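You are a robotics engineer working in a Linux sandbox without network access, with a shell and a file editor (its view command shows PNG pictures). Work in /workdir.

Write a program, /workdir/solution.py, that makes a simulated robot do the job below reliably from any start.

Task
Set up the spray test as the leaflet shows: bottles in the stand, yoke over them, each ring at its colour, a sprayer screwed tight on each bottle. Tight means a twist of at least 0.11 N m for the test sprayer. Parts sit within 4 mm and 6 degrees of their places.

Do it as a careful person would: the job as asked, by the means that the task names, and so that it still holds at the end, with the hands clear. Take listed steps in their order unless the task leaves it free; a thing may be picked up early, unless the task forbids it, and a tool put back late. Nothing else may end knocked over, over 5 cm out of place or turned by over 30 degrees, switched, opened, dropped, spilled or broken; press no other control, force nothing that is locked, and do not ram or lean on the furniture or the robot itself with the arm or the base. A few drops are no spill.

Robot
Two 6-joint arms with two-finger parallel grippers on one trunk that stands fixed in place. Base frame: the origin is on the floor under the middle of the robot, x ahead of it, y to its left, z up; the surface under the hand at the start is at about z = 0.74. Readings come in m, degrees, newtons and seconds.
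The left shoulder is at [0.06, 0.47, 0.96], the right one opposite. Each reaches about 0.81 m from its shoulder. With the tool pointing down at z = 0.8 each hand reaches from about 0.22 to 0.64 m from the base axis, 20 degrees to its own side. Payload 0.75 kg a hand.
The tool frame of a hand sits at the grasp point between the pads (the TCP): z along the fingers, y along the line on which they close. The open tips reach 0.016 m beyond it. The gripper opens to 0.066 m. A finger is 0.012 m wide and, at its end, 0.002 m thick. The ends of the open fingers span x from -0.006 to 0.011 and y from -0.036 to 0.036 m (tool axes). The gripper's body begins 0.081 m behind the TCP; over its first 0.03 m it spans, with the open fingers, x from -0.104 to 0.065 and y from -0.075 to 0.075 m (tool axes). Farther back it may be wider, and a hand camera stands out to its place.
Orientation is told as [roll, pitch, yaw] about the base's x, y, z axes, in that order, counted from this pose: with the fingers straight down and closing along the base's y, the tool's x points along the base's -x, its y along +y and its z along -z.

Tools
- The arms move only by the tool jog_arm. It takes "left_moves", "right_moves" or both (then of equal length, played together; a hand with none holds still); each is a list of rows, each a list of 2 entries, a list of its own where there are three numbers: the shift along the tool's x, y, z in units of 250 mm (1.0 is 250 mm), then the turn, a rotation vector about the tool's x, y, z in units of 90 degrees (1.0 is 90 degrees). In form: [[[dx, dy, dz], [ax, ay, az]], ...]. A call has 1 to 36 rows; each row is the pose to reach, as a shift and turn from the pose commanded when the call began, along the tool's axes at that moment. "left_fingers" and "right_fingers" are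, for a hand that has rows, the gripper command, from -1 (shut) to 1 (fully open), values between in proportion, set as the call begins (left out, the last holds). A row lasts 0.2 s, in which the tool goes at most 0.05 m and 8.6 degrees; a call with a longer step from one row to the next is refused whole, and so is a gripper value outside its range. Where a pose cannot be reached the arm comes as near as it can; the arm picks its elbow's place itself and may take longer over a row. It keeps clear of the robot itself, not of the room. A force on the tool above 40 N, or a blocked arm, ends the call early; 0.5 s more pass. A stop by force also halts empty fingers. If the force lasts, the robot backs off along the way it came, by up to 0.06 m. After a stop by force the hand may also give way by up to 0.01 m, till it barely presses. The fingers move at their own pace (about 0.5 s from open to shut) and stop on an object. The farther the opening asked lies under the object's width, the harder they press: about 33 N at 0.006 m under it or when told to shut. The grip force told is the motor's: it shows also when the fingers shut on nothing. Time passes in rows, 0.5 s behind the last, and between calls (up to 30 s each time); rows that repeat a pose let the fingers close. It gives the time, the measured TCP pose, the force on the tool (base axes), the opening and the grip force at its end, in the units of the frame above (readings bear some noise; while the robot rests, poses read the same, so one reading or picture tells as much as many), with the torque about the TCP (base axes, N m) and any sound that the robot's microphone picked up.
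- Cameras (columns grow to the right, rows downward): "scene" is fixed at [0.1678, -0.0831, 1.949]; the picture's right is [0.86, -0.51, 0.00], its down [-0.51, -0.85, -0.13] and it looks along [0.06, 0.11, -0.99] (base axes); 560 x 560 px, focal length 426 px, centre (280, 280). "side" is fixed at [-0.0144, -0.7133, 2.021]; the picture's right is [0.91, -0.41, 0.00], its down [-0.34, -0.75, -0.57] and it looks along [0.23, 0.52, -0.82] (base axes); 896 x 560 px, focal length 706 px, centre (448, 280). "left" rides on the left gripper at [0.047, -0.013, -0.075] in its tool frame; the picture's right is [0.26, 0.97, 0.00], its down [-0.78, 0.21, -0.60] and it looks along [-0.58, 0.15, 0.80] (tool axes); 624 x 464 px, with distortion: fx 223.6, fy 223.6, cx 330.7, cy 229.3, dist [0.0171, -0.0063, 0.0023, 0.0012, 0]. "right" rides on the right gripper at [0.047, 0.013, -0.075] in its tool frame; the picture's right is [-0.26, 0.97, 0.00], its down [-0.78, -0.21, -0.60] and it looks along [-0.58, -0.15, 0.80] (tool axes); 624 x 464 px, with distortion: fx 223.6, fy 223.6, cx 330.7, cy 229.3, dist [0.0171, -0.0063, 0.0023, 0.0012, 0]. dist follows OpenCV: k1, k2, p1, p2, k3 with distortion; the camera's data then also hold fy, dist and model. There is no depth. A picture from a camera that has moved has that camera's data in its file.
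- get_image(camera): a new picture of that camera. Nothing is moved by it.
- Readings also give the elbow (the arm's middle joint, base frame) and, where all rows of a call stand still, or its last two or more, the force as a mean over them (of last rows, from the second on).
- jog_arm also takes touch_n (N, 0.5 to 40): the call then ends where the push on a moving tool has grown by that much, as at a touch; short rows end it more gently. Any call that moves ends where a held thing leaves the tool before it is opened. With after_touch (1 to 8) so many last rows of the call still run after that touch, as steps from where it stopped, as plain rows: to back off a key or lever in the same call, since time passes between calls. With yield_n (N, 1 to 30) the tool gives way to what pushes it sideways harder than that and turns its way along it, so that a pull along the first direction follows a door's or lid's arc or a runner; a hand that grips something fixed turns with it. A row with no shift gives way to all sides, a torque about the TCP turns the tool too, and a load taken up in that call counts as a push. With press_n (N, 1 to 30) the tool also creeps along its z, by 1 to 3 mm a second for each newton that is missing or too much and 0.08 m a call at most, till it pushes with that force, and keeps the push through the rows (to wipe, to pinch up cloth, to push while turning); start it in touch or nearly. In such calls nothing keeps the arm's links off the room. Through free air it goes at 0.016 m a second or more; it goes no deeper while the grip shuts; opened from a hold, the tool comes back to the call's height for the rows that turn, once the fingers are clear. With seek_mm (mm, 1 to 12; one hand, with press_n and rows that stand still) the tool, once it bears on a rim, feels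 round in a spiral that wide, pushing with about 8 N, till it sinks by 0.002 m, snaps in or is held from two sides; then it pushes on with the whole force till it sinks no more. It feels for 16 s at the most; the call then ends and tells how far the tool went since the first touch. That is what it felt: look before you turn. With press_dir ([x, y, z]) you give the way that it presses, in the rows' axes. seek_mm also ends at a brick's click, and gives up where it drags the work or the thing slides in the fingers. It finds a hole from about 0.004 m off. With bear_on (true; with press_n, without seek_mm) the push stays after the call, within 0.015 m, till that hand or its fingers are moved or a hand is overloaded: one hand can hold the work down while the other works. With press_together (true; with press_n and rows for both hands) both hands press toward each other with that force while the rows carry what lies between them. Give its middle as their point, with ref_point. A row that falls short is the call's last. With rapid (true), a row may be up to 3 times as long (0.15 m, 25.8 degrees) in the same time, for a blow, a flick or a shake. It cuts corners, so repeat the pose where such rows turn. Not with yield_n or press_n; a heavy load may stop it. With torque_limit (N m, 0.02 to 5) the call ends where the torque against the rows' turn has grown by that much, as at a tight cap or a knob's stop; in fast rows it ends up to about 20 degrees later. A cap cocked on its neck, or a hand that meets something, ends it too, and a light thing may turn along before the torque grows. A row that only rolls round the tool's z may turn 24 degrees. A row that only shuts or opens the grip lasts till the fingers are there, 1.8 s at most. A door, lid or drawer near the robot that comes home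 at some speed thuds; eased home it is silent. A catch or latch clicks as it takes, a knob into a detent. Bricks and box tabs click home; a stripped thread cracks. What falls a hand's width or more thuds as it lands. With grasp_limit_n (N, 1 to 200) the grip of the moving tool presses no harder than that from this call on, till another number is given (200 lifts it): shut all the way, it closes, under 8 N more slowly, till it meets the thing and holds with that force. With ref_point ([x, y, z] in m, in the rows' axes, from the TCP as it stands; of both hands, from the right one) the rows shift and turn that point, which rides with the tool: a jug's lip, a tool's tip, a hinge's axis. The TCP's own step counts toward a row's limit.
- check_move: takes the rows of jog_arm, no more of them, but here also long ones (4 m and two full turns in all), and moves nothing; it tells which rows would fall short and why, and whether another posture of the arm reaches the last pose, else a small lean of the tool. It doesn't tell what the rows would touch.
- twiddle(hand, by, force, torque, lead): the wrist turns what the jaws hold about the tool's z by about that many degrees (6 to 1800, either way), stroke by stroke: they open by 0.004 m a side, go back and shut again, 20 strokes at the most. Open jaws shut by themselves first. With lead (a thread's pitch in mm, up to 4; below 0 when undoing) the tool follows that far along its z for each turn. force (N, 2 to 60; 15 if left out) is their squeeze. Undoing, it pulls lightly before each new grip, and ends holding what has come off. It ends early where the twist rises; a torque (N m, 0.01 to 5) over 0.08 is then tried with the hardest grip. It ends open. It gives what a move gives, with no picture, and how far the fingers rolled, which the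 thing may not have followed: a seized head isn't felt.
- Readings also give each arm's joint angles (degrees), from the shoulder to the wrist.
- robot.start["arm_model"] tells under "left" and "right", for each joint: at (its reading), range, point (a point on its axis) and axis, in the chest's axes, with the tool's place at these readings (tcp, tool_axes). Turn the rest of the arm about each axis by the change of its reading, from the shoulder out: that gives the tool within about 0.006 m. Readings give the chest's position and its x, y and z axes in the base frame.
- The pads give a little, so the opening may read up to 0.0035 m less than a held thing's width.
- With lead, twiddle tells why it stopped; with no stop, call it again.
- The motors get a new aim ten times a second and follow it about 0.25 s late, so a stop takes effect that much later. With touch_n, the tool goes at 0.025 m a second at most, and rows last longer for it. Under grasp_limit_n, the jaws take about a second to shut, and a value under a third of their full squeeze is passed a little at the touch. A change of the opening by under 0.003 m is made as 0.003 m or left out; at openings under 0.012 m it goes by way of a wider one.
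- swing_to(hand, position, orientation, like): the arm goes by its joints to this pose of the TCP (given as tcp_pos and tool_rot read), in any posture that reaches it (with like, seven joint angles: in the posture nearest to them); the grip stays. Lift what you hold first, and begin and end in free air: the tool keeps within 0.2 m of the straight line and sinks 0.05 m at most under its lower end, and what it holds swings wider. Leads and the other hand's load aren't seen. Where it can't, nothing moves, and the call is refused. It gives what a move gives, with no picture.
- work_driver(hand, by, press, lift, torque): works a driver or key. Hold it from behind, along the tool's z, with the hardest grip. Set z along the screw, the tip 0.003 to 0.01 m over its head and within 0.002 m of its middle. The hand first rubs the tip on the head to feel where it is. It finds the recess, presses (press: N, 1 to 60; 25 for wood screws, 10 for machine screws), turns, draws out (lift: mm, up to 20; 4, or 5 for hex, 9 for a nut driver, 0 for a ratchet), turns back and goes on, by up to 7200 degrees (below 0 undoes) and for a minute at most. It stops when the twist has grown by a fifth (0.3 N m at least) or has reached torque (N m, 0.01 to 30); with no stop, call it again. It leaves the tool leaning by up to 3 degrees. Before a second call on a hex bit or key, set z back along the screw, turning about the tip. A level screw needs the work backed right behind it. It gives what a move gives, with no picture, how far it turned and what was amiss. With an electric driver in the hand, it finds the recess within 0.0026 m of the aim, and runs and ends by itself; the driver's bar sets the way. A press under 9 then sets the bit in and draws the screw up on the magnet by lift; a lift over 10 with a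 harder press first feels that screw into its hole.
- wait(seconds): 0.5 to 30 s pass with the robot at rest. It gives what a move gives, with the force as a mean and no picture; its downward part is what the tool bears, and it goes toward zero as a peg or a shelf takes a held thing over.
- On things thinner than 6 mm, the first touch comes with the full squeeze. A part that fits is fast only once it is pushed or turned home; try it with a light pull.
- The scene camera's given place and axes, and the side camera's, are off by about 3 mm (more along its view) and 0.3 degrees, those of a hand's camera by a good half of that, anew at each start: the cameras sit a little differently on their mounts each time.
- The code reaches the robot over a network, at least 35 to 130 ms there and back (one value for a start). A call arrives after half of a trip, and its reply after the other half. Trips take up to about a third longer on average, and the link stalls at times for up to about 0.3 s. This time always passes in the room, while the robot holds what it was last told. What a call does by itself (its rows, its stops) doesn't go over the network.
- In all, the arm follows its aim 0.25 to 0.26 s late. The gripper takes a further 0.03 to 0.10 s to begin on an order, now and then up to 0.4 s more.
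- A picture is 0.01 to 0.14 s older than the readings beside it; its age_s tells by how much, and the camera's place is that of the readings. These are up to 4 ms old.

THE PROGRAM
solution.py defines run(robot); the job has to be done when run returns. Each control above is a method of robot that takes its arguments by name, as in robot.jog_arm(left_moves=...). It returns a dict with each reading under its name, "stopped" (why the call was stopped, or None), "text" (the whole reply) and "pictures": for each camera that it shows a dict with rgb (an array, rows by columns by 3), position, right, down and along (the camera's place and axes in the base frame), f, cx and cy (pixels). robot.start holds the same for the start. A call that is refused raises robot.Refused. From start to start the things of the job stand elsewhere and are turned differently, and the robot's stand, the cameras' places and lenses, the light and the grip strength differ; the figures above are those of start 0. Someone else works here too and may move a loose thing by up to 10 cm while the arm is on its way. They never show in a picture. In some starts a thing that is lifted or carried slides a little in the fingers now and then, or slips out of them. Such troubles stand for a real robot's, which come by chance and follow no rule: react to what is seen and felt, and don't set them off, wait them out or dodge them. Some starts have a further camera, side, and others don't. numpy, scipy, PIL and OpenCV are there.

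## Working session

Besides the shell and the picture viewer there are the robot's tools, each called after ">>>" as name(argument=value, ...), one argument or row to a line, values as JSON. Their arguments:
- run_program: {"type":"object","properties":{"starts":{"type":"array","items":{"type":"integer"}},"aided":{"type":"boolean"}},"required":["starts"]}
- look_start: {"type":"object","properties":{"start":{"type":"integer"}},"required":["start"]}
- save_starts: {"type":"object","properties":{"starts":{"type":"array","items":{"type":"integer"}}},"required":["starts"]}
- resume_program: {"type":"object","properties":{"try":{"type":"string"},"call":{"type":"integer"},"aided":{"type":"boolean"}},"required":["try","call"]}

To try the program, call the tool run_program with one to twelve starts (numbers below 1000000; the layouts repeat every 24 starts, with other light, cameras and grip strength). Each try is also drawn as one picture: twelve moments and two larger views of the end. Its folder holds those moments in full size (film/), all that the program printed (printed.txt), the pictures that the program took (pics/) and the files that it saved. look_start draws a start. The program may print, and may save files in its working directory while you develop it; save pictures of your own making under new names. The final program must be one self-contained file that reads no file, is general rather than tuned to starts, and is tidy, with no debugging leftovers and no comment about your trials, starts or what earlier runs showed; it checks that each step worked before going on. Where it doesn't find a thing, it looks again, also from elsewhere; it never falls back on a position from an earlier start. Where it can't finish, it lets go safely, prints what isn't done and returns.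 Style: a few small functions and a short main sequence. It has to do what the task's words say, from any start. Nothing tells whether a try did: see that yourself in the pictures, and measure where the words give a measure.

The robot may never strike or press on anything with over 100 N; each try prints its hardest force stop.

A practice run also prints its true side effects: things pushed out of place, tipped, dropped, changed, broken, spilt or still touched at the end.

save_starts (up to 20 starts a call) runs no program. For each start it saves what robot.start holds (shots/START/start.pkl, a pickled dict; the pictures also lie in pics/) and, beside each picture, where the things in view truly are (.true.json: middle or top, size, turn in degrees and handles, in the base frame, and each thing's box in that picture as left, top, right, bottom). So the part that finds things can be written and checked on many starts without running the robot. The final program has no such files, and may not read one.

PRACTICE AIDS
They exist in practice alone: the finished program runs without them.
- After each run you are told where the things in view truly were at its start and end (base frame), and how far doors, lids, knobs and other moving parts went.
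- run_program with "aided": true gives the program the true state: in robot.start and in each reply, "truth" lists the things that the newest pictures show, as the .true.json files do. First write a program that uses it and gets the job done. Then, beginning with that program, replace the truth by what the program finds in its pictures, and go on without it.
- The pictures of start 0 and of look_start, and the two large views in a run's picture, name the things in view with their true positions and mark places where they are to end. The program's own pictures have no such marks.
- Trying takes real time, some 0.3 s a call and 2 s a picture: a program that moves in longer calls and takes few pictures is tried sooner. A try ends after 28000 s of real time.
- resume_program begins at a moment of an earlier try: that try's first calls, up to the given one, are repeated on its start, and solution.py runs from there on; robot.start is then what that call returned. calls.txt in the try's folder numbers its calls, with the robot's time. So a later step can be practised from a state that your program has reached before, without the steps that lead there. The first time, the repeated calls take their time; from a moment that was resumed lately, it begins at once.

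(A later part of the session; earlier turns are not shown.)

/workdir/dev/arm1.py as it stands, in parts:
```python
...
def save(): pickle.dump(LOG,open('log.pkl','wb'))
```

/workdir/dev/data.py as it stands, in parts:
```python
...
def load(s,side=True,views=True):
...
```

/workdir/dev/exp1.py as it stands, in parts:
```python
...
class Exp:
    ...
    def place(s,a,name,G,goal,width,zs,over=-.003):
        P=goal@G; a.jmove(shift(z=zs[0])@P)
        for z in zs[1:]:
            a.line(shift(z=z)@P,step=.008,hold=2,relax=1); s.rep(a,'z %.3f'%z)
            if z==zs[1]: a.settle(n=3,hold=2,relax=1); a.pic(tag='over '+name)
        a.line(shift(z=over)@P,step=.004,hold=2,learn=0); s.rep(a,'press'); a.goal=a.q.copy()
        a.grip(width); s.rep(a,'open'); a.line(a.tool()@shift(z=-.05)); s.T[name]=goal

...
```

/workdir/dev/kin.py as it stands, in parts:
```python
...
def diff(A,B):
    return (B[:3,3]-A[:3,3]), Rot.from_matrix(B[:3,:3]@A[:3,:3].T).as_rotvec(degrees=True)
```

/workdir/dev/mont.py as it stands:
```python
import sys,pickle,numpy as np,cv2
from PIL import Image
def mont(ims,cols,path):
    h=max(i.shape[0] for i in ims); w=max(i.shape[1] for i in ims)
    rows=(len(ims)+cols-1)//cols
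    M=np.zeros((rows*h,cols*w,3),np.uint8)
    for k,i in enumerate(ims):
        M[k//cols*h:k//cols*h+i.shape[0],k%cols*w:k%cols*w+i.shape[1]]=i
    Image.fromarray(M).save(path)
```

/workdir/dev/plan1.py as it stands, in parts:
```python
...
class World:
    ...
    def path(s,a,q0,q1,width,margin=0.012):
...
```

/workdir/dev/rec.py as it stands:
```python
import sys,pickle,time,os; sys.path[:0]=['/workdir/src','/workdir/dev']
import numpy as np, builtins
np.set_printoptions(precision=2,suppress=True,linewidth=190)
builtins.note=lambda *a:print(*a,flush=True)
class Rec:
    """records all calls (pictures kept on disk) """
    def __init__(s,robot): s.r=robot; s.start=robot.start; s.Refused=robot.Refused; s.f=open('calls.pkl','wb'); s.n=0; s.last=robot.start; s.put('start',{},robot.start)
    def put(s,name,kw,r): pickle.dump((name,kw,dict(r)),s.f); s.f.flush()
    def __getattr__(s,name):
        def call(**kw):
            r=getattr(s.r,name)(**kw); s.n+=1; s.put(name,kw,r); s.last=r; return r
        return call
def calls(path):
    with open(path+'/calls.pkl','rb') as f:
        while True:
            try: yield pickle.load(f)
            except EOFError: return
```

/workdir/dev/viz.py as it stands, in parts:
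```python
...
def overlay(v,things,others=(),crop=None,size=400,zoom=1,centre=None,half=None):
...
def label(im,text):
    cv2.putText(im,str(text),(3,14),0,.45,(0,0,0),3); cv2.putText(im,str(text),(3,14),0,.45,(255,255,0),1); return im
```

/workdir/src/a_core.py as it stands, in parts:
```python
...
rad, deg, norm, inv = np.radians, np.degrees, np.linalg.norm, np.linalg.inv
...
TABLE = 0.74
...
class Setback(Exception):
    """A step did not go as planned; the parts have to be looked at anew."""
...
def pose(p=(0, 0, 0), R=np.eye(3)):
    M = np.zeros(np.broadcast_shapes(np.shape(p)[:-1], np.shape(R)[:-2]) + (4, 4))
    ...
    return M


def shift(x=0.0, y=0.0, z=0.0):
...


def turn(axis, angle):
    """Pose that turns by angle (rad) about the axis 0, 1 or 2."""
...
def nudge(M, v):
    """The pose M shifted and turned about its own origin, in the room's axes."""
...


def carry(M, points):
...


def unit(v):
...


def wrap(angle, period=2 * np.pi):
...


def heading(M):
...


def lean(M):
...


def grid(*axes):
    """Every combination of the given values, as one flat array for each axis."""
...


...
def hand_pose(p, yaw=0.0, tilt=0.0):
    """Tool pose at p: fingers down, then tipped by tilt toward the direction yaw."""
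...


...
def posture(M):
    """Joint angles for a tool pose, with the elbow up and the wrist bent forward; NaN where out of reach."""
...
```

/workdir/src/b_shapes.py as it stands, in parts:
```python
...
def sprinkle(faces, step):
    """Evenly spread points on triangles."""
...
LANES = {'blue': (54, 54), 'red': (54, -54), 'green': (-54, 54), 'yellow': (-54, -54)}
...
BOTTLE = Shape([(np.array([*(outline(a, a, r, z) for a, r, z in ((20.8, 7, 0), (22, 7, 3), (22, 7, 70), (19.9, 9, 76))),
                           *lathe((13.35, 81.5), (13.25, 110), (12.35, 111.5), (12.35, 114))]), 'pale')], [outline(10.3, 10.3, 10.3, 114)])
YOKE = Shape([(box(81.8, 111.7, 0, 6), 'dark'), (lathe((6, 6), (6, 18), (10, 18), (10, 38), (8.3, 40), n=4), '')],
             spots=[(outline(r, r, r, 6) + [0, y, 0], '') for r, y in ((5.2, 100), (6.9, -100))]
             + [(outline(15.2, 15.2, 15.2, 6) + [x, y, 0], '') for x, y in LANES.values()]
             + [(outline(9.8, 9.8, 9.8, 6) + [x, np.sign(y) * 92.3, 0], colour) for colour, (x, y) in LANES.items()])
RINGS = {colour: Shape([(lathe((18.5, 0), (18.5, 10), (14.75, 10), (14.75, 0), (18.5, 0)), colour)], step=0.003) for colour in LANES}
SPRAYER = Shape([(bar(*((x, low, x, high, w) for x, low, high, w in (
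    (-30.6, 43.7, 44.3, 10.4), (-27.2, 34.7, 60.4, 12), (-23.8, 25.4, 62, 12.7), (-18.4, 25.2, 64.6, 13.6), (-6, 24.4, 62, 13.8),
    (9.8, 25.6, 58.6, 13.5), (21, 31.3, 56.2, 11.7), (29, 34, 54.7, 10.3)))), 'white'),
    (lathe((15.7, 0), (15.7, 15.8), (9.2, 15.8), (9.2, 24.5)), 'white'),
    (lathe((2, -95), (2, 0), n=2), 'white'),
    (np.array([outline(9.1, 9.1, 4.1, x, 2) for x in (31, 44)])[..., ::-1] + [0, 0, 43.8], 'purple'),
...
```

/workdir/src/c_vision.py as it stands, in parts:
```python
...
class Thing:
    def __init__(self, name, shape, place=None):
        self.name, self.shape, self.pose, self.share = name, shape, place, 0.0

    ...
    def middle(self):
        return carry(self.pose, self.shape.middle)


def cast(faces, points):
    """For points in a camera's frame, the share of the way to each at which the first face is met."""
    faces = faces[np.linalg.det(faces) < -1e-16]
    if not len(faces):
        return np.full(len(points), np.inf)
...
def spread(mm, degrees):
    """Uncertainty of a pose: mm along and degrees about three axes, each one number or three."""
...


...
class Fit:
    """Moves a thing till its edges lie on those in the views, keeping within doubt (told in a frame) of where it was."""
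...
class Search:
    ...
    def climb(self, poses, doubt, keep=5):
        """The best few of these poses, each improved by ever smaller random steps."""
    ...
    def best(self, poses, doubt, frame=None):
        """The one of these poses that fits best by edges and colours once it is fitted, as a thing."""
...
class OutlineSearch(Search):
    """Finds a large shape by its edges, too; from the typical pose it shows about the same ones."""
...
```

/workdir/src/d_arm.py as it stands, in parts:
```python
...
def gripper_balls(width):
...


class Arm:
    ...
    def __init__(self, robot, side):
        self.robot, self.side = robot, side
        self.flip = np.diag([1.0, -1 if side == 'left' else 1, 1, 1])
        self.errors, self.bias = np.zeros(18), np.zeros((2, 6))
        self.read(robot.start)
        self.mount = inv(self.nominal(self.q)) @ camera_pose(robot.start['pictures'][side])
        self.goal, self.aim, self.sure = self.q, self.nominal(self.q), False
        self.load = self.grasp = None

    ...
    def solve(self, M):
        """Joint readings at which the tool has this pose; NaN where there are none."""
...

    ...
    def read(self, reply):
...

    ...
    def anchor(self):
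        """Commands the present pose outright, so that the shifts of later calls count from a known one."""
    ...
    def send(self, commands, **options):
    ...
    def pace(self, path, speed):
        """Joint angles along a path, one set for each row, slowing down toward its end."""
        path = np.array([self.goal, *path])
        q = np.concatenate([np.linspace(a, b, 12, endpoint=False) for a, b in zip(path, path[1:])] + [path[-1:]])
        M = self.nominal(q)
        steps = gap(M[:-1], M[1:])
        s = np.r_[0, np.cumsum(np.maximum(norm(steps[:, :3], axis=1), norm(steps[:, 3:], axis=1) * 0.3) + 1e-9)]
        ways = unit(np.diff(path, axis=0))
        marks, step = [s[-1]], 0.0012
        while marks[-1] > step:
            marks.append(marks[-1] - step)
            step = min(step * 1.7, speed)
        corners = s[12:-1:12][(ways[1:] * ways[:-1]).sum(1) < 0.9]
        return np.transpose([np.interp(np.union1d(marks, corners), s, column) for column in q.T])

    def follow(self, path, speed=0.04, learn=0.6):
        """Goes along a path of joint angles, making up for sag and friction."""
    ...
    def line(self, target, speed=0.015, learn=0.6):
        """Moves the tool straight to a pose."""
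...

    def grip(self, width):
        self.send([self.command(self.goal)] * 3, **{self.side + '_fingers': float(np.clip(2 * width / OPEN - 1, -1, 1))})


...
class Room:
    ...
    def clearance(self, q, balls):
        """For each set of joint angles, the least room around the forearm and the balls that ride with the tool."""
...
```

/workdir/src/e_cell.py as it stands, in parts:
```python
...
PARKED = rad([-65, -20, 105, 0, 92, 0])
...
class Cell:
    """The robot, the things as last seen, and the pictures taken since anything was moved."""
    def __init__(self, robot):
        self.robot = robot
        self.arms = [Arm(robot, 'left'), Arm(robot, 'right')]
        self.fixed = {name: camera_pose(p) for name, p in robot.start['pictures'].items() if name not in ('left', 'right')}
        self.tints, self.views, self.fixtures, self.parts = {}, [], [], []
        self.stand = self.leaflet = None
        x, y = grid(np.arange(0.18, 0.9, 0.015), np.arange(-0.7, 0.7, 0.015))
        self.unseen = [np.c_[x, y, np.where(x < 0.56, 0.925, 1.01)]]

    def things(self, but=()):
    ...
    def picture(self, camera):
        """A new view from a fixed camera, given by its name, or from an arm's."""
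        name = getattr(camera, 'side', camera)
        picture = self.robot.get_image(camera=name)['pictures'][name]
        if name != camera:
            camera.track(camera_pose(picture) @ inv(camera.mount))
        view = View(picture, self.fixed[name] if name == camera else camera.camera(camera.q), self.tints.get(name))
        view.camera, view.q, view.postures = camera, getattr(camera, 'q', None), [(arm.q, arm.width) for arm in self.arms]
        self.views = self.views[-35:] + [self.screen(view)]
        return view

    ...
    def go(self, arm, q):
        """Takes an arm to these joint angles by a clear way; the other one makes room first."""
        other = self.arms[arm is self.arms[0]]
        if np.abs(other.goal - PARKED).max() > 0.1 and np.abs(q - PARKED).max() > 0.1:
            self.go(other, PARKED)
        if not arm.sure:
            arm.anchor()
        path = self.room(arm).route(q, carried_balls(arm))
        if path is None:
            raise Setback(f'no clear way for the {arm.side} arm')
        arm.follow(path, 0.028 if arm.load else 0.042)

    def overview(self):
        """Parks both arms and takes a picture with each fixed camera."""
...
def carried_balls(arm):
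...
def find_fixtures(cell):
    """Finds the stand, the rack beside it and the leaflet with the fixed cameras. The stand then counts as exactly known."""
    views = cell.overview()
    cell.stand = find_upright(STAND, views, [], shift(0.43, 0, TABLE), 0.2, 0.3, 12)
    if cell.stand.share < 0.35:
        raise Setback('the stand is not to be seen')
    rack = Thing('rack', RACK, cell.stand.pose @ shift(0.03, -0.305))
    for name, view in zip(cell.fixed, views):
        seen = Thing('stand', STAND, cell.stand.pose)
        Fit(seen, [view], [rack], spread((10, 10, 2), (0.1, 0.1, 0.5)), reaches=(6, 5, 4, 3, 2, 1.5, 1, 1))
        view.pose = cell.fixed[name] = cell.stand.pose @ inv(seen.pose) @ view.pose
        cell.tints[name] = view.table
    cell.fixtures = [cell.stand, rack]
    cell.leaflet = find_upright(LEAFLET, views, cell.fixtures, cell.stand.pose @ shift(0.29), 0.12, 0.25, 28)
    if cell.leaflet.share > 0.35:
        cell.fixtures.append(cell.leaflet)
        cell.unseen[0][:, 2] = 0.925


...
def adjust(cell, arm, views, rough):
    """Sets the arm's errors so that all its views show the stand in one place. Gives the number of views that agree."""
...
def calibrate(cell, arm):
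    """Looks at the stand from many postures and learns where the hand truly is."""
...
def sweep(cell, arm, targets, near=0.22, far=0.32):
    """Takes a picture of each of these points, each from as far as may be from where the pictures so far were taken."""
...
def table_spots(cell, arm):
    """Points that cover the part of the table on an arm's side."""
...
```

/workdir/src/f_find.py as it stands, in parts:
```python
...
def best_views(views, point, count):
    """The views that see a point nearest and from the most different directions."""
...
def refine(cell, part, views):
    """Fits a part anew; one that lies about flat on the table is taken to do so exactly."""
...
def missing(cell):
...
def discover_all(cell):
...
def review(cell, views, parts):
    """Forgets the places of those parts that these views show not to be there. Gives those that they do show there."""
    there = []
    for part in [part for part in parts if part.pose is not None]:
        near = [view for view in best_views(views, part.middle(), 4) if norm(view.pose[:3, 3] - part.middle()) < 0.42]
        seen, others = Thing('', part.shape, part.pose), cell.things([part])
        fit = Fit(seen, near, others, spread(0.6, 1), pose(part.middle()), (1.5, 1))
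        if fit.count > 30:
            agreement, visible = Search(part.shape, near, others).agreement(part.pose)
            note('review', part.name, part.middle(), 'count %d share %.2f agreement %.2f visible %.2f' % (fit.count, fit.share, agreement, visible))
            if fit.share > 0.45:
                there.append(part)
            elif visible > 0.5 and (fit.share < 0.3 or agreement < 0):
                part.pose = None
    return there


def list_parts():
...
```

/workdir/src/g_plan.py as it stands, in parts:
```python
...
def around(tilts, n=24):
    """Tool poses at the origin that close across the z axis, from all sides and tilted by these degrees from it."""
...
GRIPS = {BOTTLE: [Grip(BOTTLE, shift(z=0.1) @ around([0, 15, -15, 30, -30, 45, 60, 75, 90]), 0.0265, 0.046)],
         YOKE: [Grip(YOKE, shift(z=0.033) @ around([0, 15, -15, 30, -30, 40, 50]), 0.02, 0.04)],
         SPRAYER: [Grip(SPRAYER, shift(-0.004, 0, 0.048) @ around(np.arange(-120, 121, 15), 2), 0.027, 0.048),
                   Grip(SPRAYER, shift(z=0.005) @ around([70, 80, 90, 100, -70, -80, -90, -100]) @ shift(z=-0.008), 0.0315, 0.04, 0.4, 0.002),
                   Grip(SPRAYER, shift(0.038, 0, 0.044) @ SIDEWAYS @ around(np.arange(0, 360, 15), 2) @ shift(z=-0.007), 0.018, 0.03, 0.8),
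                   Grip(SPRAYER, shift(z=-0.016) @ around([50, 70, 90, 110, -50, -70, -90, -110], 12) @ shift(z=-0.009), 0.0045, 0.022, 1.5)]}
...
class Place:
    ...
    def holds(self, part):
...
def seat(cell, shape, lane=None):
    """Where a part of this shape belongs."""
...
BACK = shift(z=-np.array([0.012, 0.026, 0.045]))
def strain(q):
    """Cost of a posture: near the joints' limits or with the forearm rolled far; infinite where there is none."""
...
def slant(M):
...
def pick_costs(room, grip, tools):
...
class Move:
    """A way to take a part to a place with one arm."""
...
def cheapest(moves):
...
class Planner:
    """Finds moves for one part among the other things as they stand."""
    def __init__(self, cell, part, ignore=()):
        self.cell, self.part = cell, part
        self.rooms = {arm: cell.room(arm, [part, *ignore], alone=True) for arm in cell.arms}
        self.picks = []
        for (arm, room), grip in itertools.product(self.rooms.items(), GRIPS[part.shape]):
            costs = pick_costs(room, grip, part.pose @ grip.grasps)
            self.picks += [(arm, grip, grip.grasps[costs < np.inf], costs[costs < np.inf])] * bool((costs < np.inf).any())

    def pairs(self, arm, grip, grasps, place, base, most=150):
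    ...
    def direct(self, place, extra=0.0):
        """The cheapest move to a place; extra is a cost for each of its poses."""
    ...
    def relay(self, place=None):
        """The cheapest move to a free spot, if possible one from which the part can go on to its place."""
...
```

```bash
cd /workdir; python3 - <<'EOF'
import re
def sub(path,a,b,n=1):
    s=open(path).read(); assert s.count(a)>=1,(path,a); open(path,'w').write(s.replace(a,b) if n==0 else s.replace(a,b,n))
p='src/d_arm.py'
sub(p,'''        ways = unit(np.diff(path, axis=0))
        marks, step = [s[-1]], 0.0012
        while marks[-1] > step:
            marks.append(marks[-1] - step)
            step = min(step * 1.7, speed)
        corners = s[12:-1:12][(ways[1:] * ways[:-1]).sum(1) < 0.9]
        return np.transpose([np.interp(np.union1d(marks, corners), s, column) for column in q.T])
''','''        marks, step = [s[-1]], 0.0012
        while marks[-1] > step:
            marks.append(marks[-1] - step)
            step = min(step * 1.7, speed)
        return np.transpose([np.interp(marks[::-1], s, column) for column in q.T])
''')
sub(p,'''    def grip(self, width):
        self.send(''','''    def reach(self, target):
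        """Moves the tool straight to a pose in free air, and corrects it till it is there."""
        self.line(target)
        for _ in range(3):
            note('   reach miss', self.miss()[:3] * 1000, deg(self.miss()[3:]))
            if norm(self.miss()[:3]) < 0.0009 and norm(self.miss()[3:]) < rad(0.5):
                return
            self.follow([self.goal])

    def feel(self, target, stage=0.009):
        """Moves the tool straight to a pose in short stages; gives how far from it something held the tool back, else 0."""
        start = self.tool(self.goal)
        way = gap(start, target)
        n = int(norm(way[:3]) / stage) + 1
        for k in range(1, n + 1):
            self.line(nudge(start, way * k / n), 0.005, 0.0)
            note('   feel miss', self.miss()[:3] * 1000, deg(self.miss()[3:]), 'force', self.force)
            if self.miss()[:3] @ unit(way[:3]) < -0.004:
                self.goal = self.q
                return norm(gap(self.tool(), target)[:3])
        return 0.0

    def grip(self, width):
        self.goal = self.q
        self.send(''')
p='src/e_cell.py'
sub(p,'''        arm.follow(path, 0.028 if arm.load else 0.042)
''','''        for stop in path:
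            arm.follow([stop], 0.028 if arm.load else 0.042)
''')
sub('src/c_vision.py',"self.name, self.shape, self.pose, self.share = name, shape, place, 0.0","self.name, self.shape, self.pose, self.last, self.share = name, shape, place, place, 0.0")
sub('src/c_vision.py','''        return carry(self.pose, self.shape.middle)

''','''        return carry(self.pose, self.shape.middle)

    def forget(self):
        if self.pose is not None:
            self.pose, self.last = None, self.pose

''')
sub('src/f_find.py',"                part.pose = None\n","                part.forget()\n")
p='src/g_plan.py'
sub(p,'''        for (arm, room), grip in itertools.product(self.rooms.items(), GRIPS[part.shape]):
            costs = pick_costs(room, grip, part.pose @ grip.grasps)
            self.picks += [(arm, grip, grip.grasps[costs < np.inf], costs[costs < np.inf])] * bool((costs < np.inf).any())
''','''        self.picks = [(arm, arm.hold, arm.grasp[None], np.zeros(1)) for arm in cell.arms if arm.load is part]
        for (arm, room), grip in itertools.product(self.rooms.items(), [] if self.picks else GRIPS[part.shape]):
            costs = pick_costs(room, grip, part.pose @ grip.grasps)
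            self.picks += [(arm, grip, grip.grasps[costs < np.inf], costs[costs < np.inf])] * bool((costs < np.inf).any())
''')
sub(p,"        self.picks = []\n","")
sub('src/d_arm.py',"self.load = self.grasp = None","self.load = self.hold = self.grasp = None")
EOF
cat > src/h_move.py <<'EOF'
from g_plan import *


# ---------------------------------------------------------------- keeping track of the parts

def rise(cell, arm):
    """Lifts the hand straight up, or back along the tool, as far as there is room."""
    if not arm.sure:
        arm.anchor()
    room, balls, tool = cell.room(arm), carried_balls(arm), arm.tool()
    steps = np.linspace(0, 0.1, 11)
    options = []
    for way in (shift(z=steps) @ tool, tool @ shift(z=-steps)):
        q = arm.solve(way)
        n = np.argmax(np.r_[np.isnan(q[:, 0]), True])
        clear = room.clearance(q[:n], balls) if n else np.zeros(1)
        options += [way[k] for k in range(1, n) if clear[1:k + 1].min() > min(clear[0], 0.003) - 0.002]
    if options:
        arm.line(max(options, key=lambda M: M[2, 3]))


def look_around(cell, point, count=3):
    """Pictures of a point from several sides, by the arm that is nearer to it."""
    return sweep(cell, cell.arms[int(point[1] < 0)], [point] * count, 0.2, 0.3)


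def recall(cell, part):
    """Looks for a part about where it was last seen."""
    views = best_views(cell.views, carry(part.last, part.shape.middle), 5)
    seen = Thing('', part.shape, part.last)
    fit = Fit(seen, views, cell.things(), spread(5, 8), pose(seen.middle()))
    note('recall', part.name, 'share %.2f count %d' % (fit.share, fit.count))
    if len(views) > 1 and fit.count > 60 and fit.share > 0.6:
        part.pose = seen.pose
        refine(cell, part, views)


def find_missing(cell):
    """Finds the parts whose places are unknown: first near where they were, then all over the table."""
    if not missing(cell):
        return
    for arm in cell.arms:
        if np.abs(arm.goal - PARKED).max() > 0.1:
            rise(cell, arm)
    cell.cover(TABLE + 0.12)
    for round_ in range(4):
        if round_ == 0:
            for part in [part for part in missing(cell) if part.last is not None]:
                look_around(cell, np.r_[part.last[:2, 3], TABLE + 0.04])
        else:
            for arm in cell.arms:
                sweep(cell, arm, table_spots(cell, arm))
        cell.overview()
        for part in missing(cell):
            if part.last is not None:
                recall(cell, part)
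        discover_all(cell)
        if not missing(cell):
            break
    cell.unseen = []


def survey(cell):
    """Finds the fixtures, learns the arms' errors and finds the parts."""
    cell.cover(1.01)
    find_fixtures(cell)
    cell.cover(0.925)
    for arm in cell.arms:
        calibrate(cell, arm)
        sweep(cell, arm, table_spots(cell, arm))
    cell.overview()
    cell.parts = list_parts()
    discover_all(cell)
    for arm in 2 * cell.arms:
        adjust(cell, arm, [view for view in cell.views if view.camera is arm], False)
    for part in cell.parts:
        if part.pose is not None:
            refine(cell, part, best_views(cell.views, part.middle(), 7))
    cell.unseen = []


def locate(cell, part, view):
    """Fits a part to a near view; forgets its place where it is not to be seen there."""
    before = part.pose
    fit = Fit(part, [view], cell.things([part]), spread(2, 2), pose(part.middle()), (6, 4, 3, 2, 1.5, 1.5))
    note('locate', part.name, 'share %.2f count %d' % (fit.share, fit.count), gap(before, part.pose)[:3] * 1000, deg(gap(before, part.pose)[3:]))
    show('locate', view, [part], cell.things())
    if fit.share < 0.45 or norm(carry(before, part.shape.middle) - part.middle()) > 0.004:
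        part.forget()
        cell.views = [view]
        raise Setback(f'the {part.name} is not where it was')


def drift(cell, view, things):
    """By how much these things seem shifted in a view: what the arm is still off in that posture."""
    prior = np.eye(3) / 0.0015 ** 2
    normal, pull = prior.copy(), np.zeros(3)
    for thing in things:
        seen = Thing('', thing.shape, thing.pose)
        fit = Fit(seen, [view], cell.things([thing]), spread(1.5, 0.001), reaches=(4, 3, 2, 1.5))
        note('   drift', thing.name, 'share %.2f count %d' % (fit.share, fit.count), (seen.middle() - thing.middle()) * 1000)
        if fit.share > 0.4:
            normal += fit.information[:3, :3]
            pull += (fit.information[:3, :3] + prior) @ (seen.middle() - thing.middle())
    return np.linalg.solve(normal, pull)


def inspect(cell, arm):
    """Finds how the load sits in the hand. Gives the view."""
    view, part, tool = cell.picture(arm), arm.load, arm.tool()
    others, before = cell.things([part]), part.pose
    doubt = spread((4, 0.7, 4), (3, 10, 5))
    part.share = Fit(part, [view], others, doubt, tool, (8, 6, 4, 3, 2, 1.5, 1.5)).share
    if part.share < 0.6:
        search = OutlineSearch(part.shape, [view], others, before)
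        poses = tool @ nudge(pose(), rng.normal(size=(3000, 6)) * spread((6, 1, 6), (6, 25, 10))) @ inv(tool) @ before
        found = search.best(search.climb(poses, spread(2, 4)), doubt, tool)
        if found.share > part.share:
            part.pose, part.share = found.pose, found.share
    note('inspect', part.name, 'share %.2f width %.1f' % (part.share, arm.width * 1000), 'slid', gap(pose(), arm.grasp @ inv(tool) @ before)[:0],
         gap(pose(), inv(tool) @ part.pose @ arm.grasp)[:3] * 1000, deg(gap(pose(), inv(tool) @ part.pose @ arm.grasp)[3:]))
    show('inspect', view, [part], others)
    if part.share < 0.4:
        part.pose = before
        raise Setback(f'the {part.name} is not to be seen in the hand')
    arm.grasp = inv(part.pose) @ tool
    return view


# ---------------------------------------------------------------- moving the parts

def fetch(cell, move):
    """Takes the part and lifts it."""
    arm, part = move.arm, move.part
    if not arm.sure:
        arm.anchor()
    if abs(arm.width - move.grip.opening) > 0.003:
        arm.grip(move.grip.opening)
    cell.go(arm, arm.solve(part.pose @ move.grasp @ BACK[-1]))
    locate(cell, part, cell.picture(arm))
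    arm.reach(part.pose @ move.grasp @ BACK[1])
    cell.views = []
    if arm.feel(part.pose @ move.grasp) > 0.004:
        part.forget()
        raise Setback(f'the fingers do not get around the {part.name}')
    arm.grip(0)
    note('shut', arm.width * 1000)
    if not -0.006 < arm.width - move.grip.width < 0.004:
        part.forget()
        raise Setback(f'the fingers did not shut on the {part.name}')
    arm.load, arm.hold, arm.grasp = part, move.grip, inv(part.pose) @ arm.tool()
    arm.line(shift(z=0.03) @ arm.tool(), 0.008)
    inspect(cell, arm)


def lower(cell, arm, place):
    """Brings the load over its place, lines it up by a picture and lowers it. Tells whether it got there."""
    part, target = arm.load, place.poses[0]
    heights = arm.solve(shift(z=place.depth + np.array([0.03, 0.015, 0])) @ target @ arm.grasp)
    cell.go(arm, heights[np.argmax(~np.isnan(heights[:, 0]))])
    arm.line(shift(z=place.depth) @ target @ arm.grasp)
    view = inspect(cell, arm)
    guides = [thing for thing in cell.things([part]) if thing is cell.stand or norm(thing.middle() - target[:3, 3]) < 0.1]
    offset = drift(cell, view, guides)
    note('offset', offset * 1000)
    show('drift', view, guides, cell.things())
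    aim = pose(offset) @ target
    arm.reach(shift(z=place.depth) @ aim @ arm.grasp)
    short = arm.feel(shift(z=place.drop) @ aim @ arm.grasp)
    inspect(cell, arm)
    miss = gap(aim, part.pose)
    note('lowered short %.1f' % (short * 1000), miss[:3] * 1000, deg(miss[3:]))
    if miss[2] < place.drop + 0.004 and norm(miss[:2]) < 0.005 and norm(miss[3:]) < rad(7):
        return True
    arm.goal = arm.q
    arm.line(shift(z=max(place.depth - miss[2], 0)) @ arm.tool(), 0.008)
    return False


def release(cell, arm):
    """Opens the hand and draws it back."""
    part, opening = arm.load, arm.hold.opening
    arm.load = None
    cell.views = []
    arm.grip(opening)
    arm.line(arm.tool() @ BACK[-1], 0.008)
    return part


def deliver(cell, arm, goal):
    """Puts the load at its goal, or on a free spot where the way it is held does not allow that."""
    for attempt in range(6):
        planner = Planner(cell, arm.load)
        move = planner.direct(goal) if goal and attempt < 4 else Move()
        if move.cost == np.inf:
            move = planner.relay(goal)
        if move.cost == np.inf:
            break
        if lower(cell, arm, move.place):
            part = release(cell, arm)
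            part.pose = move.place.poses[0]
            return locate(cell, part, cell.picture(arm))
    raise Setback(f'the {arm.load.name} cannot be put down')
EOF
python3 - <<'EOF'
def sub(path,a,b,n=1):
    s=open(path).read(); assert s.count(a)>=1,(path,a); open(path,'w').write(s.replace(a,b) if n==0 else s.replace(a,b,n))
p='/workdir/src/e_cell.py'
sub(p,'''        x, y = grid(np.arange(0.18, 0.9, 0.015), np.arange(-0.7, 0.7, 0.015))
        self.unseen = [np.c_[x, y, np.where(x < 0.56, 0.925, 1.01)]]
''','''        self.unseen = []

    def cover(self, height):
        """Keeps the arms above this height while there may be things that are not known, and higher where the leaflet may be."""
        x, y = grid(np.arange(0.18, 0.9, 0.015), np.arange(-0.7, 0.7, 0.015))
        self.unseen = [np.c_[x, y, np.where((x < 0.56) | (self.leaflet in self.fixtures), height, 1.01)]]
''')
sub(p,'''        cell.fixtures.append(cell.leaflet)
        cell.unseen[0][:, 2] = 0.925
''','''        cell.fixtures.append(cell.leaflet)
''')
sub('/workdir/src/h_move.py',"cell.cover(1.01)","cell.cover(0.925)")
sub('/workdir/src/h_move.py',"'slid', gap(pose(), arm.grasp @ inv(tool) @ before)[:0],","'slid',")
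EOF
```

```text
(no output)
```

```bash
cd /workdir; cat > tmp/c1.py <<'EOF'
import sys; sys.path[:0]=['/workdir/src','/workdir/dev']
import rec
from g_plan import *
P=np.concatenate([sprinkle(f,.001) for k,f in enumerate(SPRAYER.solids) if k in(0,3,4)]); trig=np.concatenate([np.full(len(sprinkle(f,.001)),k==4) for k,f in enumerate(SPRAYER.solids) if k in (0,3,4)][:0]+[np.zeros(0,bool)])
tree=cKDTree(P); B=gripper_balls(0.001)
def sim(r,z,depth,tilt,roll):
    out=[]
    for a in rad(np.arange(0,360,20)):
        M=hand_pose((r*np.cos(a),r*np.sin(a),z),0,rad(tilt))@turn(2,roll)@shift(z=depth/np.cos(rad(tilt))-.016)
        C=carry(M,B[:,:3]); phis=a-rad(np.arange(110,-30,-1.))
        L=carry(turn(2,-phis),C); d,i=tree.query(L); d=d-B[:,3]
        hit=np.flatnonzero(d.min(1)<0)
        if not len(hit) or hit[0]==0: out.append((0,0,0,0)); continue
        k=hit[0]; j=d[k].argmin(); p=P[i[k,j]]; n=unit(p-L[k,j]); out.append((-np.cross(p,n)[2]*1000,deg(a-phis[k]),p[2]*1000,n[2]))
    return np.array(out)
for tilt in (0,15,25,35):
  for roll in (0,np.pi/2):
    for r,z,depth in ((.034,.052,.012),(.037,.052,.012),(.04,.052,.012),(.037,.048,.008),(.037,.048,.012),(.04,.046,.008)):
        o=[sim(r+dr,z+dz,depth,tilt,roll) for dr,dz in ((0,0),(.003,0),(-.003,0),(0,.004))]
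        print(tilt,int(deg(roll)),r,z,depth,'min lever',[int(x[:,0].min()) for x in o],'lag angle %.0f..%.0f'%(o[0][:,1].min(),o[0][:,1].max()),'z %.0f..%.0f'%(o[0][:,2].min(),o[0][:,2].max()),'nz %.1f'%np.abs(o[0][:,3]).max())
EOF
python3 tmp/c1.py
```

```text
0 0 0.034 0.052 0.012 min lever [7, 0, 0, 17] lag angle 32..45 z 51..57 nz 0.9
0 0 0.037 0.052 0.012 min lever [0, 8, 7, 9] lag angle 27..38 z 50..56 nz 0.8
0 0 0.04 0.052 0.012 min lever [8, 32, 0, 9] lag angle 24..30 z 50..55 nz 0.8
0 0 0.037 0.048 0.008 min lever [0, 8, 7, 9] lag angle 27..38 z 50..56 nz 0.8
0 0 0.037 0.048 0.012 min lever [5, 20, 13, 0] lag angle 29..40 z 51..54 nz 0.7
0 0 0.04 0.046 0.008 min lever [15, 14, 14, 9] lag angle 25..34 z 49..55 nz 0.4
0 90 0.034 0.052 0.012 min lever [10, 11, 0, 7] lag angle 32..45 z 51..57 nz 0.8
0 90 0.037 0.052 0.012 min lever [11, 0, 10, 7] lag angle 28..37 z 50..56 nz 0.8
0 90 0.04 0.052 0.012 min lever [0, 30, 11, 21] lag angle 24..30 z 50..55 nz 0.9
0 90 0.037 0.048 0.008 min lever [11, 0, 10, 7] lag angle 28..37 z 50..56 nz 0.8
0 90 0.037 0.048 0.012 min lever [13, 6, 15, 11] lag angle 30..40 z 51..54 nz 0.8
0 90 0.04 0.046 0.008 min lever [3, 11, 10, 21] lag angle 25..34 z 49..55 nz 0.4
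15 0 0.034 0.052 0.012 min lever [0, 16, 0, 6] lag angle 0..49 z 0..56 nz 0.8
15 0 0.037 0.052 0.012 min lever [16, 19, 0, 2] lag angle 27..42 z 49..56 nz 0.7
15 0 0.04 0.052 0.012 min lever [19, 16, 16, 14] lag angle 23..37 z 49..55 nz 0.8
15 0 0.037 0.048 0.008 min lever [0, 20, 0, 4] lag angle 0..44 z 0..56 nz 0.8
15 0 0.037 0.048 0.012 min lever [0, 3, 0, 16] lag angle 0..61 z 0..58 nz 0.8
15 0 0.04 0.046 0.008 min lever [1, 12, 0, 6] lag angle 22..39 z 49..55 nz 0.7
15 90 0.034 0.052 0.012 min lever [0, 18, 0, 0] lag angle 0..49 z 0..56 nz 0.3
15 90 0.037 0.052 0.012 min lever [18, 6, 0, 3] lag angle 27..42 z 49..56 nz 0.6
15 90 0.04 0.052 0.012 min lever [6, 8, 18, 18] lag angle 24..37 z 49..55 nz 0.8
15 90 0.037 0.048 0.008 min lever [0, 7, 0, 2] lag angle 0..44 z 0..56 nz 0.5
15 90 0.037 0.048 0.012 min lever [0, 0, 0, 18] lag angle 0..64 z 0..58 nz 0.8
15 90 0.04 0.046 0.008 min lever [12, 6, 0, 9] lag angle 23..39 z 49..54 nz 0.7
25 0 0.034 0.052 0.012 min lever [0, 0, 0, 0] lag angle 0..85 z 0..59 nz 0.9
25 0 0.037 0.052 0.012 min lever [0, 0, 0, 0] lag angle 0..67 z 0..59 nz 0.8
25 0 0.04 0.052 0.012 min lever [0, 20, 0, 9] lag angle 0..46 z 0..57 nz 0.9
25 0 0.037 0.048 0.008 min lever [0, 0, 0, 0] lag angle 0..68 z 0..58 nz 0.8
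25 0 0.037 0.048 0.012 min lever [0, 0, 0, 0] lag angle 0..72 z 0..57 nz 0.9
25 0 0.04 0.046 0.008 min lever [0, 0, 0, 14] lag angle 0..63 z 0..58 nz 0.8
25 90 0.034 0.052 0.012 min lever [0, 0, 0, 0] lag angle 0..82 z 0..58 nz 0.9
25 90 0.037 0.052 0.012 min lever [0, 0, 0, 0] lag angle 0..74 z 0..59 nz 0.7
25 90 0.04 0.052 0.012 min lever [0, 0, 0, 6] lag angle 0..52 z 0..58 nz 0.9
25 90 0.037 0.048 0.008 min lever [0, 0, 0, 0] lag angle 0..68 z 0..57 nz 0.7
25 90 0.037 0.048 0.012 min lever [0, 0, 0, 0] lag angle 0..70 z 0..57 nz 0.8
25 90 0.04 0.046 0.008 min lever [0, 0, 0, 0] lag angle 0..67 z 0..57 nz 0.8
35 0 0.034 0.052 0.012 min lever [0, 0, 0, 0] lag angle 0..97 z 0..58 nz 0.6
35 0 0.037 0.052 0.012 min lever [0, 0, 0, 0] lag angle 0..74 z 0..57 nz 0.9
35 0 0.04 0.052 0.012 min lever [0, 0, 0, 0] lag angle 0..60 z 0..57 nz 1.0
35 0 0.037 0.048 0.008 min lever [0, 0, 0, 0] lag angle 0..83 z 0..57 nz 1.0
35 0 0.037 0.048 0.012 min lever [0, 0, 0, 0] lag angle 0..73 z 0..56 nz 1.0
35 0 0.04 0.046 0.008 min lever [0, 0, 0, 0] lag angle 0..69 z 0..56 nz 0.7
35 90 0.034 0.052 0.012 min lever [0, 0, 0, 0] lag angle 0..101 z 0..58 nz 0.9
35 90 0.037 0.052 0.012 min lever [0, 0, 0, 0] lag angle 0..72 z 0..57 nz 0.8
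35 90 0.04 0.052 0.012 min lever [0, 0, 0, 0] lag angle 0..60 z 0..56 nz 0.8
35 90 0.037 0.048 0.008 min lever [0, 0, 0, 0] lag angle 0..79 z 0..58 nz 0.8
35 90 0.037 0.048 0.012 min lever [0, 0, 0, 0] lag angle 0..72 z 0..55 nz 0.8
35 90 0.04 0.046 0.008 min lever [0, 0, 0, 0] lag angle 0..86 z 0..57 nz 0.8
```

```bash
cd /workdir; cat > src/i_screw.py <<'EOF'
from h_move import *


# ---------------------------------------------------------------- screwing a sprayer tight

CRANK_STEP = rad(5)


def crank_plan(cell, sprayer):
    """An arm, and tool poses in which its shut fingers come down beside the nozzle and then push it round clockwise."""
    balls, best = gripper_balls(0.001), (np.inf, None, None)
    hands = (around([0, 8, 16, 24, 32, 40], 16)[:, None] @ turn(2, rad([0, 90, 180]))).reshape(-1, 4, 4)
    hands = hands @ shift(z=0.012 / -hands[:, 2, 2] - 0.016)
    for arm, behind in itertools.product(cell.arms, rad([55, 75])):
        angles = heading(sprayer.pose) + behind - CRANK_STEP * np.arange(125)
        circle = shift(*sprayer.pose[:2, 3], TABLE + 0.164) @ shift(0.039 * np.cos(angles), 0.039 * np.sin(angles))
        tools = circle[:72:6] @ hands[:, None]
        q = arm.solve(np.concatenate([tools, shift(z=0.04) @ tools], 1))
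        costs = 3 * slant(hands) + strain(q).max(1) + 0.2 * behind
        costs[np.abs(q[:, 1:12] - q[:, :11]).max((1, 2)) > 0.6] = np.inf
        room, whole = cell.room(arm, [sprayer], True), cell.room(arm, alone=True)
        for k in [k for k in np.argsort(costs)[:40] if costs[k] < best[0]]:
            clear = min(room.clearance(q[k], balls).min(), whole.clearance(q[k, :1], balls)[0])
            if clear > 0.002:
                best = costs[k], arm, circle @ hands[k]
                break
    if best[1] is None:
        raise Setback('no hand can turn the sprayer')
    return best[1:]


def crank(arm, tools, free):
    """Goes through the poses till the sprayer holds the fingers back; the first free ones in longer strides.
    Gives the last pose's index and whether it was held back."""
    k = 0
    while k < len(tools) - 4:
        stride = 3 if k < free else 1
        arm.follow(arm.solve(tools[k + 1:k + 1 + stride]), 0.008, 0.0)
        k += stride
        way = unit(tools[k + 1, :3, 3] - tools[k - 1, :3, 3])
        lag, push = -arm.miss()[:3] @ way, -arm.force @ way
        note('   crank', k, 'lag %.1f push %.1f z %.1f' % (lag * 1000, push, arm.miss()[2] * 1000), arm.force)
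        if lag > 0.009 or (lag > 0.005 and push > 13):
            return k, True
    return k, False


def tighten(cell, sprayer):
    """Turns a seated sprayer till it resists, and checks by a picture that it was the sprayer's thread that did."""
    arm, tools = crank_plan(cell, sprayer)
    note('crank', arm.side, 'tilt %.0f' % (180 - deg(lean(tools[0]))), 'yaw', deg(heading(sprayer.pose)))
    cell.go(arm, arm.solve(shift(z=0.04) @ tools[0]))
    arm.grip(0)
    cell.views = []
    if arm.feel(tools[0]):
        sprayer.forget()
        raise Setback('the fingers do not get beside the nozzle')
    free, sprayer.turned = (78 if not sprayer.turned else 0), True
    before = sprayer.pose
    sprayer.forget()
    k, held = crank(arm, tools, free)
    arm.follow(arm.solve(tools[k - 1:max(k - 7, 0):-1]), 0.008, 0.0)
    arm.line(shift(z=0.04) @ arm.tool(arm.goal), 0.01)
    arm.grip(OPEN)
    view = cell.picture(arm)
    search = OutlineSearch(SPRAYER, [view], cell.things(), before @ turn(2, -CRANK_STEP * k + rad(30)))
    poses = shift(*before[:2, 3], TABLE + 0.113) @ turn(2, rad(np.arange(0, 360, 3)))
    seen = search.best(search.climb(poses, spread(1, (1, 1, 3)), 3), spread(2, (2, 2, 10)))
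    turned = CRANK_STEP * k + wrap(heading(before) - heading(seen.pose) - CRANK_STEP * k)
    note('cranked', k, held, 'share %.2f turned %.0f lean %.1f' % (seen.share, deg(turned), deg(lean(seen.pose))), (seen.pose[:3, 3] - before[:3, 3]) * 1000)
    show('cranked', view, [seen], cell.things())
    if seen.share < 0.4:
        raise Setback('the sprayer is not to be seen after turning it')
    sprayer.pose = seen.pose
    sprayer.tight = held and rad(5) < CRANK_STEP * k - turned < rad(75)
EOF
cat > src/j_main.py <<'EOF'
from i_screw import *


# ---------------------------------------------------------------- the job

STEPS = ([(BOTTLE, lane) for lane in ('red', 'blue', 'yellow', 'green')] + [(YOKE, None)]
         + [(shape, lane) for lane, shape in RINGS.items()] + [(SPRAYER, lane) for lane in LANES])


def seated(cell, shape, lane):
    """The part that sits at this step's place, if any."""
    place = seat(cell, shape, lane)
    return next((part for part in cell.parts if part.shape is shape and place.holds(part)), None)


def open_steps(cell):
    return [(shape, lane) for shape, lane in STEPS for part in [seated(cell, shape, lane)]
            if part is None or (shape is SPRAYER and not part.tight)]


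def loose_parts(cell):
    placed = [seated(cell, *step) for step in STEPS]
    return [part for part in cell.parts if part.pose is not None and part not in placed]


def next_move(cell, shape, place):
    """The move that takes a part of this shape to the place or nearer to it, and the goal to deliver it to."""
    planners = [Planner(cell, part) for part in loose_parts(cell) if part.shape is shape]
    move = cheapest(planner.direct(place) for planner in planners)
    if move.cost > 6:
        move = cheapest([move, *(planner.relay(place) for planner in planners)])
    if move.cost == np.inf:
        raise Setback('no way to take the part')
    return move


def work(cell, shape, lane):
    """Does one move toward a step of the job."""
    part = seated(cell, shape, lane)
    if part:
        return tighten(cell, part)
    place = seat(cell, shape, lane)
    move = next_move(cell, shape, place)
    note('=== move', move.part.name, lane, move.arm.side, 'grip', GRIPS[move.part.shape].index(move.grip), 'cost %.1f' % move.cost,
         'tilt %.0f/%.0f' % (180 - deg(lean(move.part.pose @ move.grasp)), 180 - deg(lean(move.place.poses[0] @ move.grasp))), move.part.middle(), move.place.poses[0, :3, 3])
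    fetch(cell, move)
    deliver(cell, move.arm, place)


def free_hands(cell):
    """After a setback: opens a hand that has lost its load or holds something by chance."""
    for arm in cell.arms:
        if not arm.sure:
            arm.anchor()
        if arm.load and arm.width > 0.002:
            try:
                deliver(cell, arm, None)
            except Setback as trouble:
                note('setback', trouble)
        if arm.load:
            arm.load.forget()
            arm.load, cell.views = None, []
        if arm.width < 0.04:
            arm.grip(arm.width + 0.014)


def run(robot):
    cell = Cell(robot)
    survey(cell)
    setbacks = 0
    while open_steps(cell) and setbacks < 8:
        try:
            find_missing(cell)
            if open_steps(cell):
                work(cell, *open_steps(cell)[0])
            judge(cell)
        except Setback as trouble:
            note('SETBACK', trouble)
            setbacks += 1
            free_hands(cell)
    cell.overview()
    judge(cell, True)
    print('open steps', [(shape.palette, lane) for shape, lane in open_steps(cell)], 'setbacks', setbacks)
EOF
python3 - <<'EOF'
def sub(path,a,b,n=1):
    s=open(path).read(); assert s.count(a)>=1,(path,a); open(path,'w').write(s.replace(a,b) if n==0 else s.replace(a,b,n))
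sub('/workdir/src/c_vision.py',"place, place, 0.0\n","place, place, 0.0\n        self.turned = self.tight = False\n")
EOF
cat > dev/hooks.py <<'EOF'
"""development hooks: note / show / judge, and a recording robot"""
import sys,builtins,time,pickle,os; sys.path[:0]=['/workdir/src','/workdir/dev']
import numpy as np
from rec import Rec
import viz
from viz import overlay,label
from PIL import Image
from a_core import *
class Watch(Rec):
    def __init__(s,robot): s.truth={}; s.clock=0; super().__init__(robot)
    def put(s,name,kw,r):
        super().put(name,kw,r); s.clock=r.get('clock',s.clock)
        if name!='get_image' and name!='start':
            for l in r['text'].split('\n'):
                if any(w in l for w in('sound','hear','thud','click','crack','left the','slip')) and 'sound' in l.lower() or r['stopped'] and 'stop' in l.lower(): note('   !! call',s.n,l[:200])
            if r['stopped']: note('   !! call',s.n,'stopped',r['stopped'])
        if r.get('truth'): s.truth=r['truth']
def install(robot):
    log=open('log.txt','w'); os.makedirs('shown',exist_ok=True); n=[0]; holder=[]
    def note(*a):
        w=holder[0] if holder else None
        print('[%4d %4.0f]'%((w.n,w.clock) if w else (0,0)),*a,file=log,flush=True)
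    def show(tag,view,things,others):
        n[0]+=1; im=label(overlay(view,things,[o for o in others if o.pose is not None],crop=1,zoom=1),'%d %s call %d'%(n[0],tag,holder[0].n))
        Image.fromarray(im).save('shown/%03d.jpg'%n[0],quality=90)
    def judge(cell,final=False):
        pickle.dump(dict(errors=[a.errors for a in cell.arms],fixed=cell.fixed,tints=cell.tints,fixtures=[f.pose for f in cell.fixtures],bias=[a.bias for a in cell.arms],
            parts=[(p.name,p.pose,p.last,p.turned,p.tight) for p in cell.parts]),open('state_%04d.pkl'%holder[0].n,'wb'))
        if final: note('cpu',time.process_time())
    builtins.note,builtins.show,builtins.judge=note,show,judge
    holder.append(Watch(robot)); return holder[0]
EOF
cat > solution.py <<'EOF'
import sys; sys.path[:0]=['/workdir/src','/workdir/dev']
import hooks, j_main
def run(robot):
    j_main.run(hooks.install(robot))
EOF
python3 -c "
import sys; sys.path[:0]=['/workdir/src','/workdir/dev']
import hooks, j_main"
```

```text
(no output)
```

>>> run_program(
  starts=[1,6],
  aided=true,
)

```text
start 1: the program ran to its end; ended at 1476 s after 776 calls; force stops 0; side effects: none; picture: runs/025_start1/film.png
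truly, at the start (base frame, m): neck yoke middle [0.526, 0.31, 0.76], turned 7.0 degrees; square test bottle middle [0.259, 0.47, 0.797], turned -88.0 degrees; blue lane ring middle [0.253, -0.375, 0.745], turned 126.0 degrees; square test bottle middle [0.295, 0.398, 0.797], turned -40.0 degrees; red lane ring middle [0.273, -0.197, 0.745], turned -145.0 degrees; square test bottle middle [0.296, 0.235, 0.797], turned -58.0 degrees; green lane ring middle [0.334, -0.451, 0.745], turned -24.0 degrees; square test bottle middle [0.28, 0.135, 0.797], turned 30.0 degrees; yellow lane ring middle [0.28, -0.267, 0.745], turned 175.0 degrees; test sprayer middle [0.463, -0.146, 0.755], turned 75.0 degrees; test sprayer middle [0.507, -0.28, 0.757], turned -63.0 degrees; test sprayer middle [0.413, -0.353, 0.837], turned -90.0 degrees; test sprayer middle [0.413, -0.409, 0.837], turned -90.0 degrees; leaflet middle [0.698, -0.025, 0.873], turned -87.0 degrees
truly, at the end (base frame, m): neck yoke middle [0.39, -0.02, 0.853], turned -90.0 degrees; square test bottle middle [0.337, 0.035, 0.807], turned -180.0 degrees; blue lane ring middle [0.444, 0.035, 0.844], turned -21.0 degrees; square test bottle middle [0.336, -0.074, 0.807], turned -180.0 degrees; red lane ring middle [0.443, -0.073, 0.844], turned -147.0 degrees; square test bottle middle [0.444, 0.034, 0.807], turned -90.0 degrees; green lane ring middle [0.337, 0.035, 0.844], turned 22.0 degrees; square test bottle middle [0.444, -0.073, 0.807], turned -90.0 degrees; yellow lane ring middle [0.336, -0.075, 0.844], turned -165.0 degrees; test sprayer middle [0.464, -0.148, 0.757], turned 6.0 degrees; test sprayer middle [0.507, -0.28, 0.757], turned -63.0 degrees; test sprayer middle [0.42, -0.347, 0.837],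 turned 180.0 degrees; test sprayer middle [0.413, -0.409, 0.837], turned -90.0 degrees
open steps [([np.str_('purple'), np.str_('white')], 'blue'), ([np.str_('purple'), np.str_('white')], 'red'), ([np.str_('purple'), np.str_('white')], 'green'), ([np.str_('purple'), np.str_('white')], 'yellow')] setbacks 8

start 6: the program ran to its end; ended at 1760 s after 981 calls; force stops 0; side effects: none; picture: runs/025_start6/film.png
truly, at the start (base frame, m): neck yoke middle [0.42, 0.31, 0.76], turned -94.0 degrees; square test bottle middle [0.374, 0.501, 0.797], turned 23.0 degrees; blue lane ring middle [0.27, -0.374, 0.745], turned 18.0 degrees; square test bottle middle [0.266, 0.428, 0.797], turned 111.0 degrees; red lane ring middle [0.322, -0.241, 0.745], turned 177.0 degrees; square test bottle middle [0.283, 0.279, 0.797], turned -51.0 degrees; green lane ring middle [0.25, -0.472, 0.745], turned 81.0 degrees; square test bottle middle [0.278, 0.154, 0.797], turned -77.0 degrees; yellow lane ring middle [0.35, -0.368, 0.745], turned 12.0 degrees; test sprayer middle [0.413, -0.241, 0.837], turned -90.0 degrees; test sprayer middle [0.478, -0.282, 0.754], turned 9.0 degrees; test sprayer middle [0.516, -0.383, 0.754], turned 3.0 degrees; test sprayer middle [0.477, -0.499, 0.757], turned -168.0 degrees
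truly, at the end (base frame, m): neck yoke middle [0.42, 0.31, 0.76], turned -94.0 degrees; square test bottle middle [0.374, 0.501, 0.797], turned 23.0 degrees; blue lane ring middle [0.27, -0.374, 0.745], turned 18.0 degrees; square test bottle middle [0.266, 0.428, 0.797], turned 111.0 degrees; red lane ring middle [0.322, -0.241, 0.745], turned 177.0 degrees; square test bottle middle [0.255, 0.034, 0.797], turned -97.0 degrees; green lane ring middle [0.25, -0.472, 0.745], turned 81.0 degrees; square test bottle middle [0.444, -0.074, 0.807], turned 179.0 degrees; yellow lane ring middle [0.35, -0.368, 0.745], turned 12.0 degrees; test sprayer middle [0.413, -0.241, 0.837], turned -90.0 degrees; test sprayer middle [0.478, -0.282, 0.754], turned 9.0 degrees; test sprayer middle [0.516, -0.383, 0.754], turned 3.0 degrees; test sprayer middle [0.477, -0.499, 0.757], turned -168.0 degrees
open steps [([np.str_('pale')], 'blue'), ([np.str_('pale')], 'yellow'), ([np.str_('pale')], 'green'), ([np.str_('blue'), np.str_('dark'), np.str_('green'), np.str_('red'), np.str_('yellow')], None), ([np.str_('blue')], 'blue'), ([np.str_('red')], 'red'), ([np.str_('green')], 'green'), ([np.str_('yellow')], 'yellow'), ([np.str_('purple'), np.str_('white')], 'blue'), ([np.str_('purple'), np.str_('white')], 'red'), ([np.str_('purple'), np.str_('white')], 'green'), ([np.str_('purple'), np.str_('white')], 'yellow')] setbacks 8
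```

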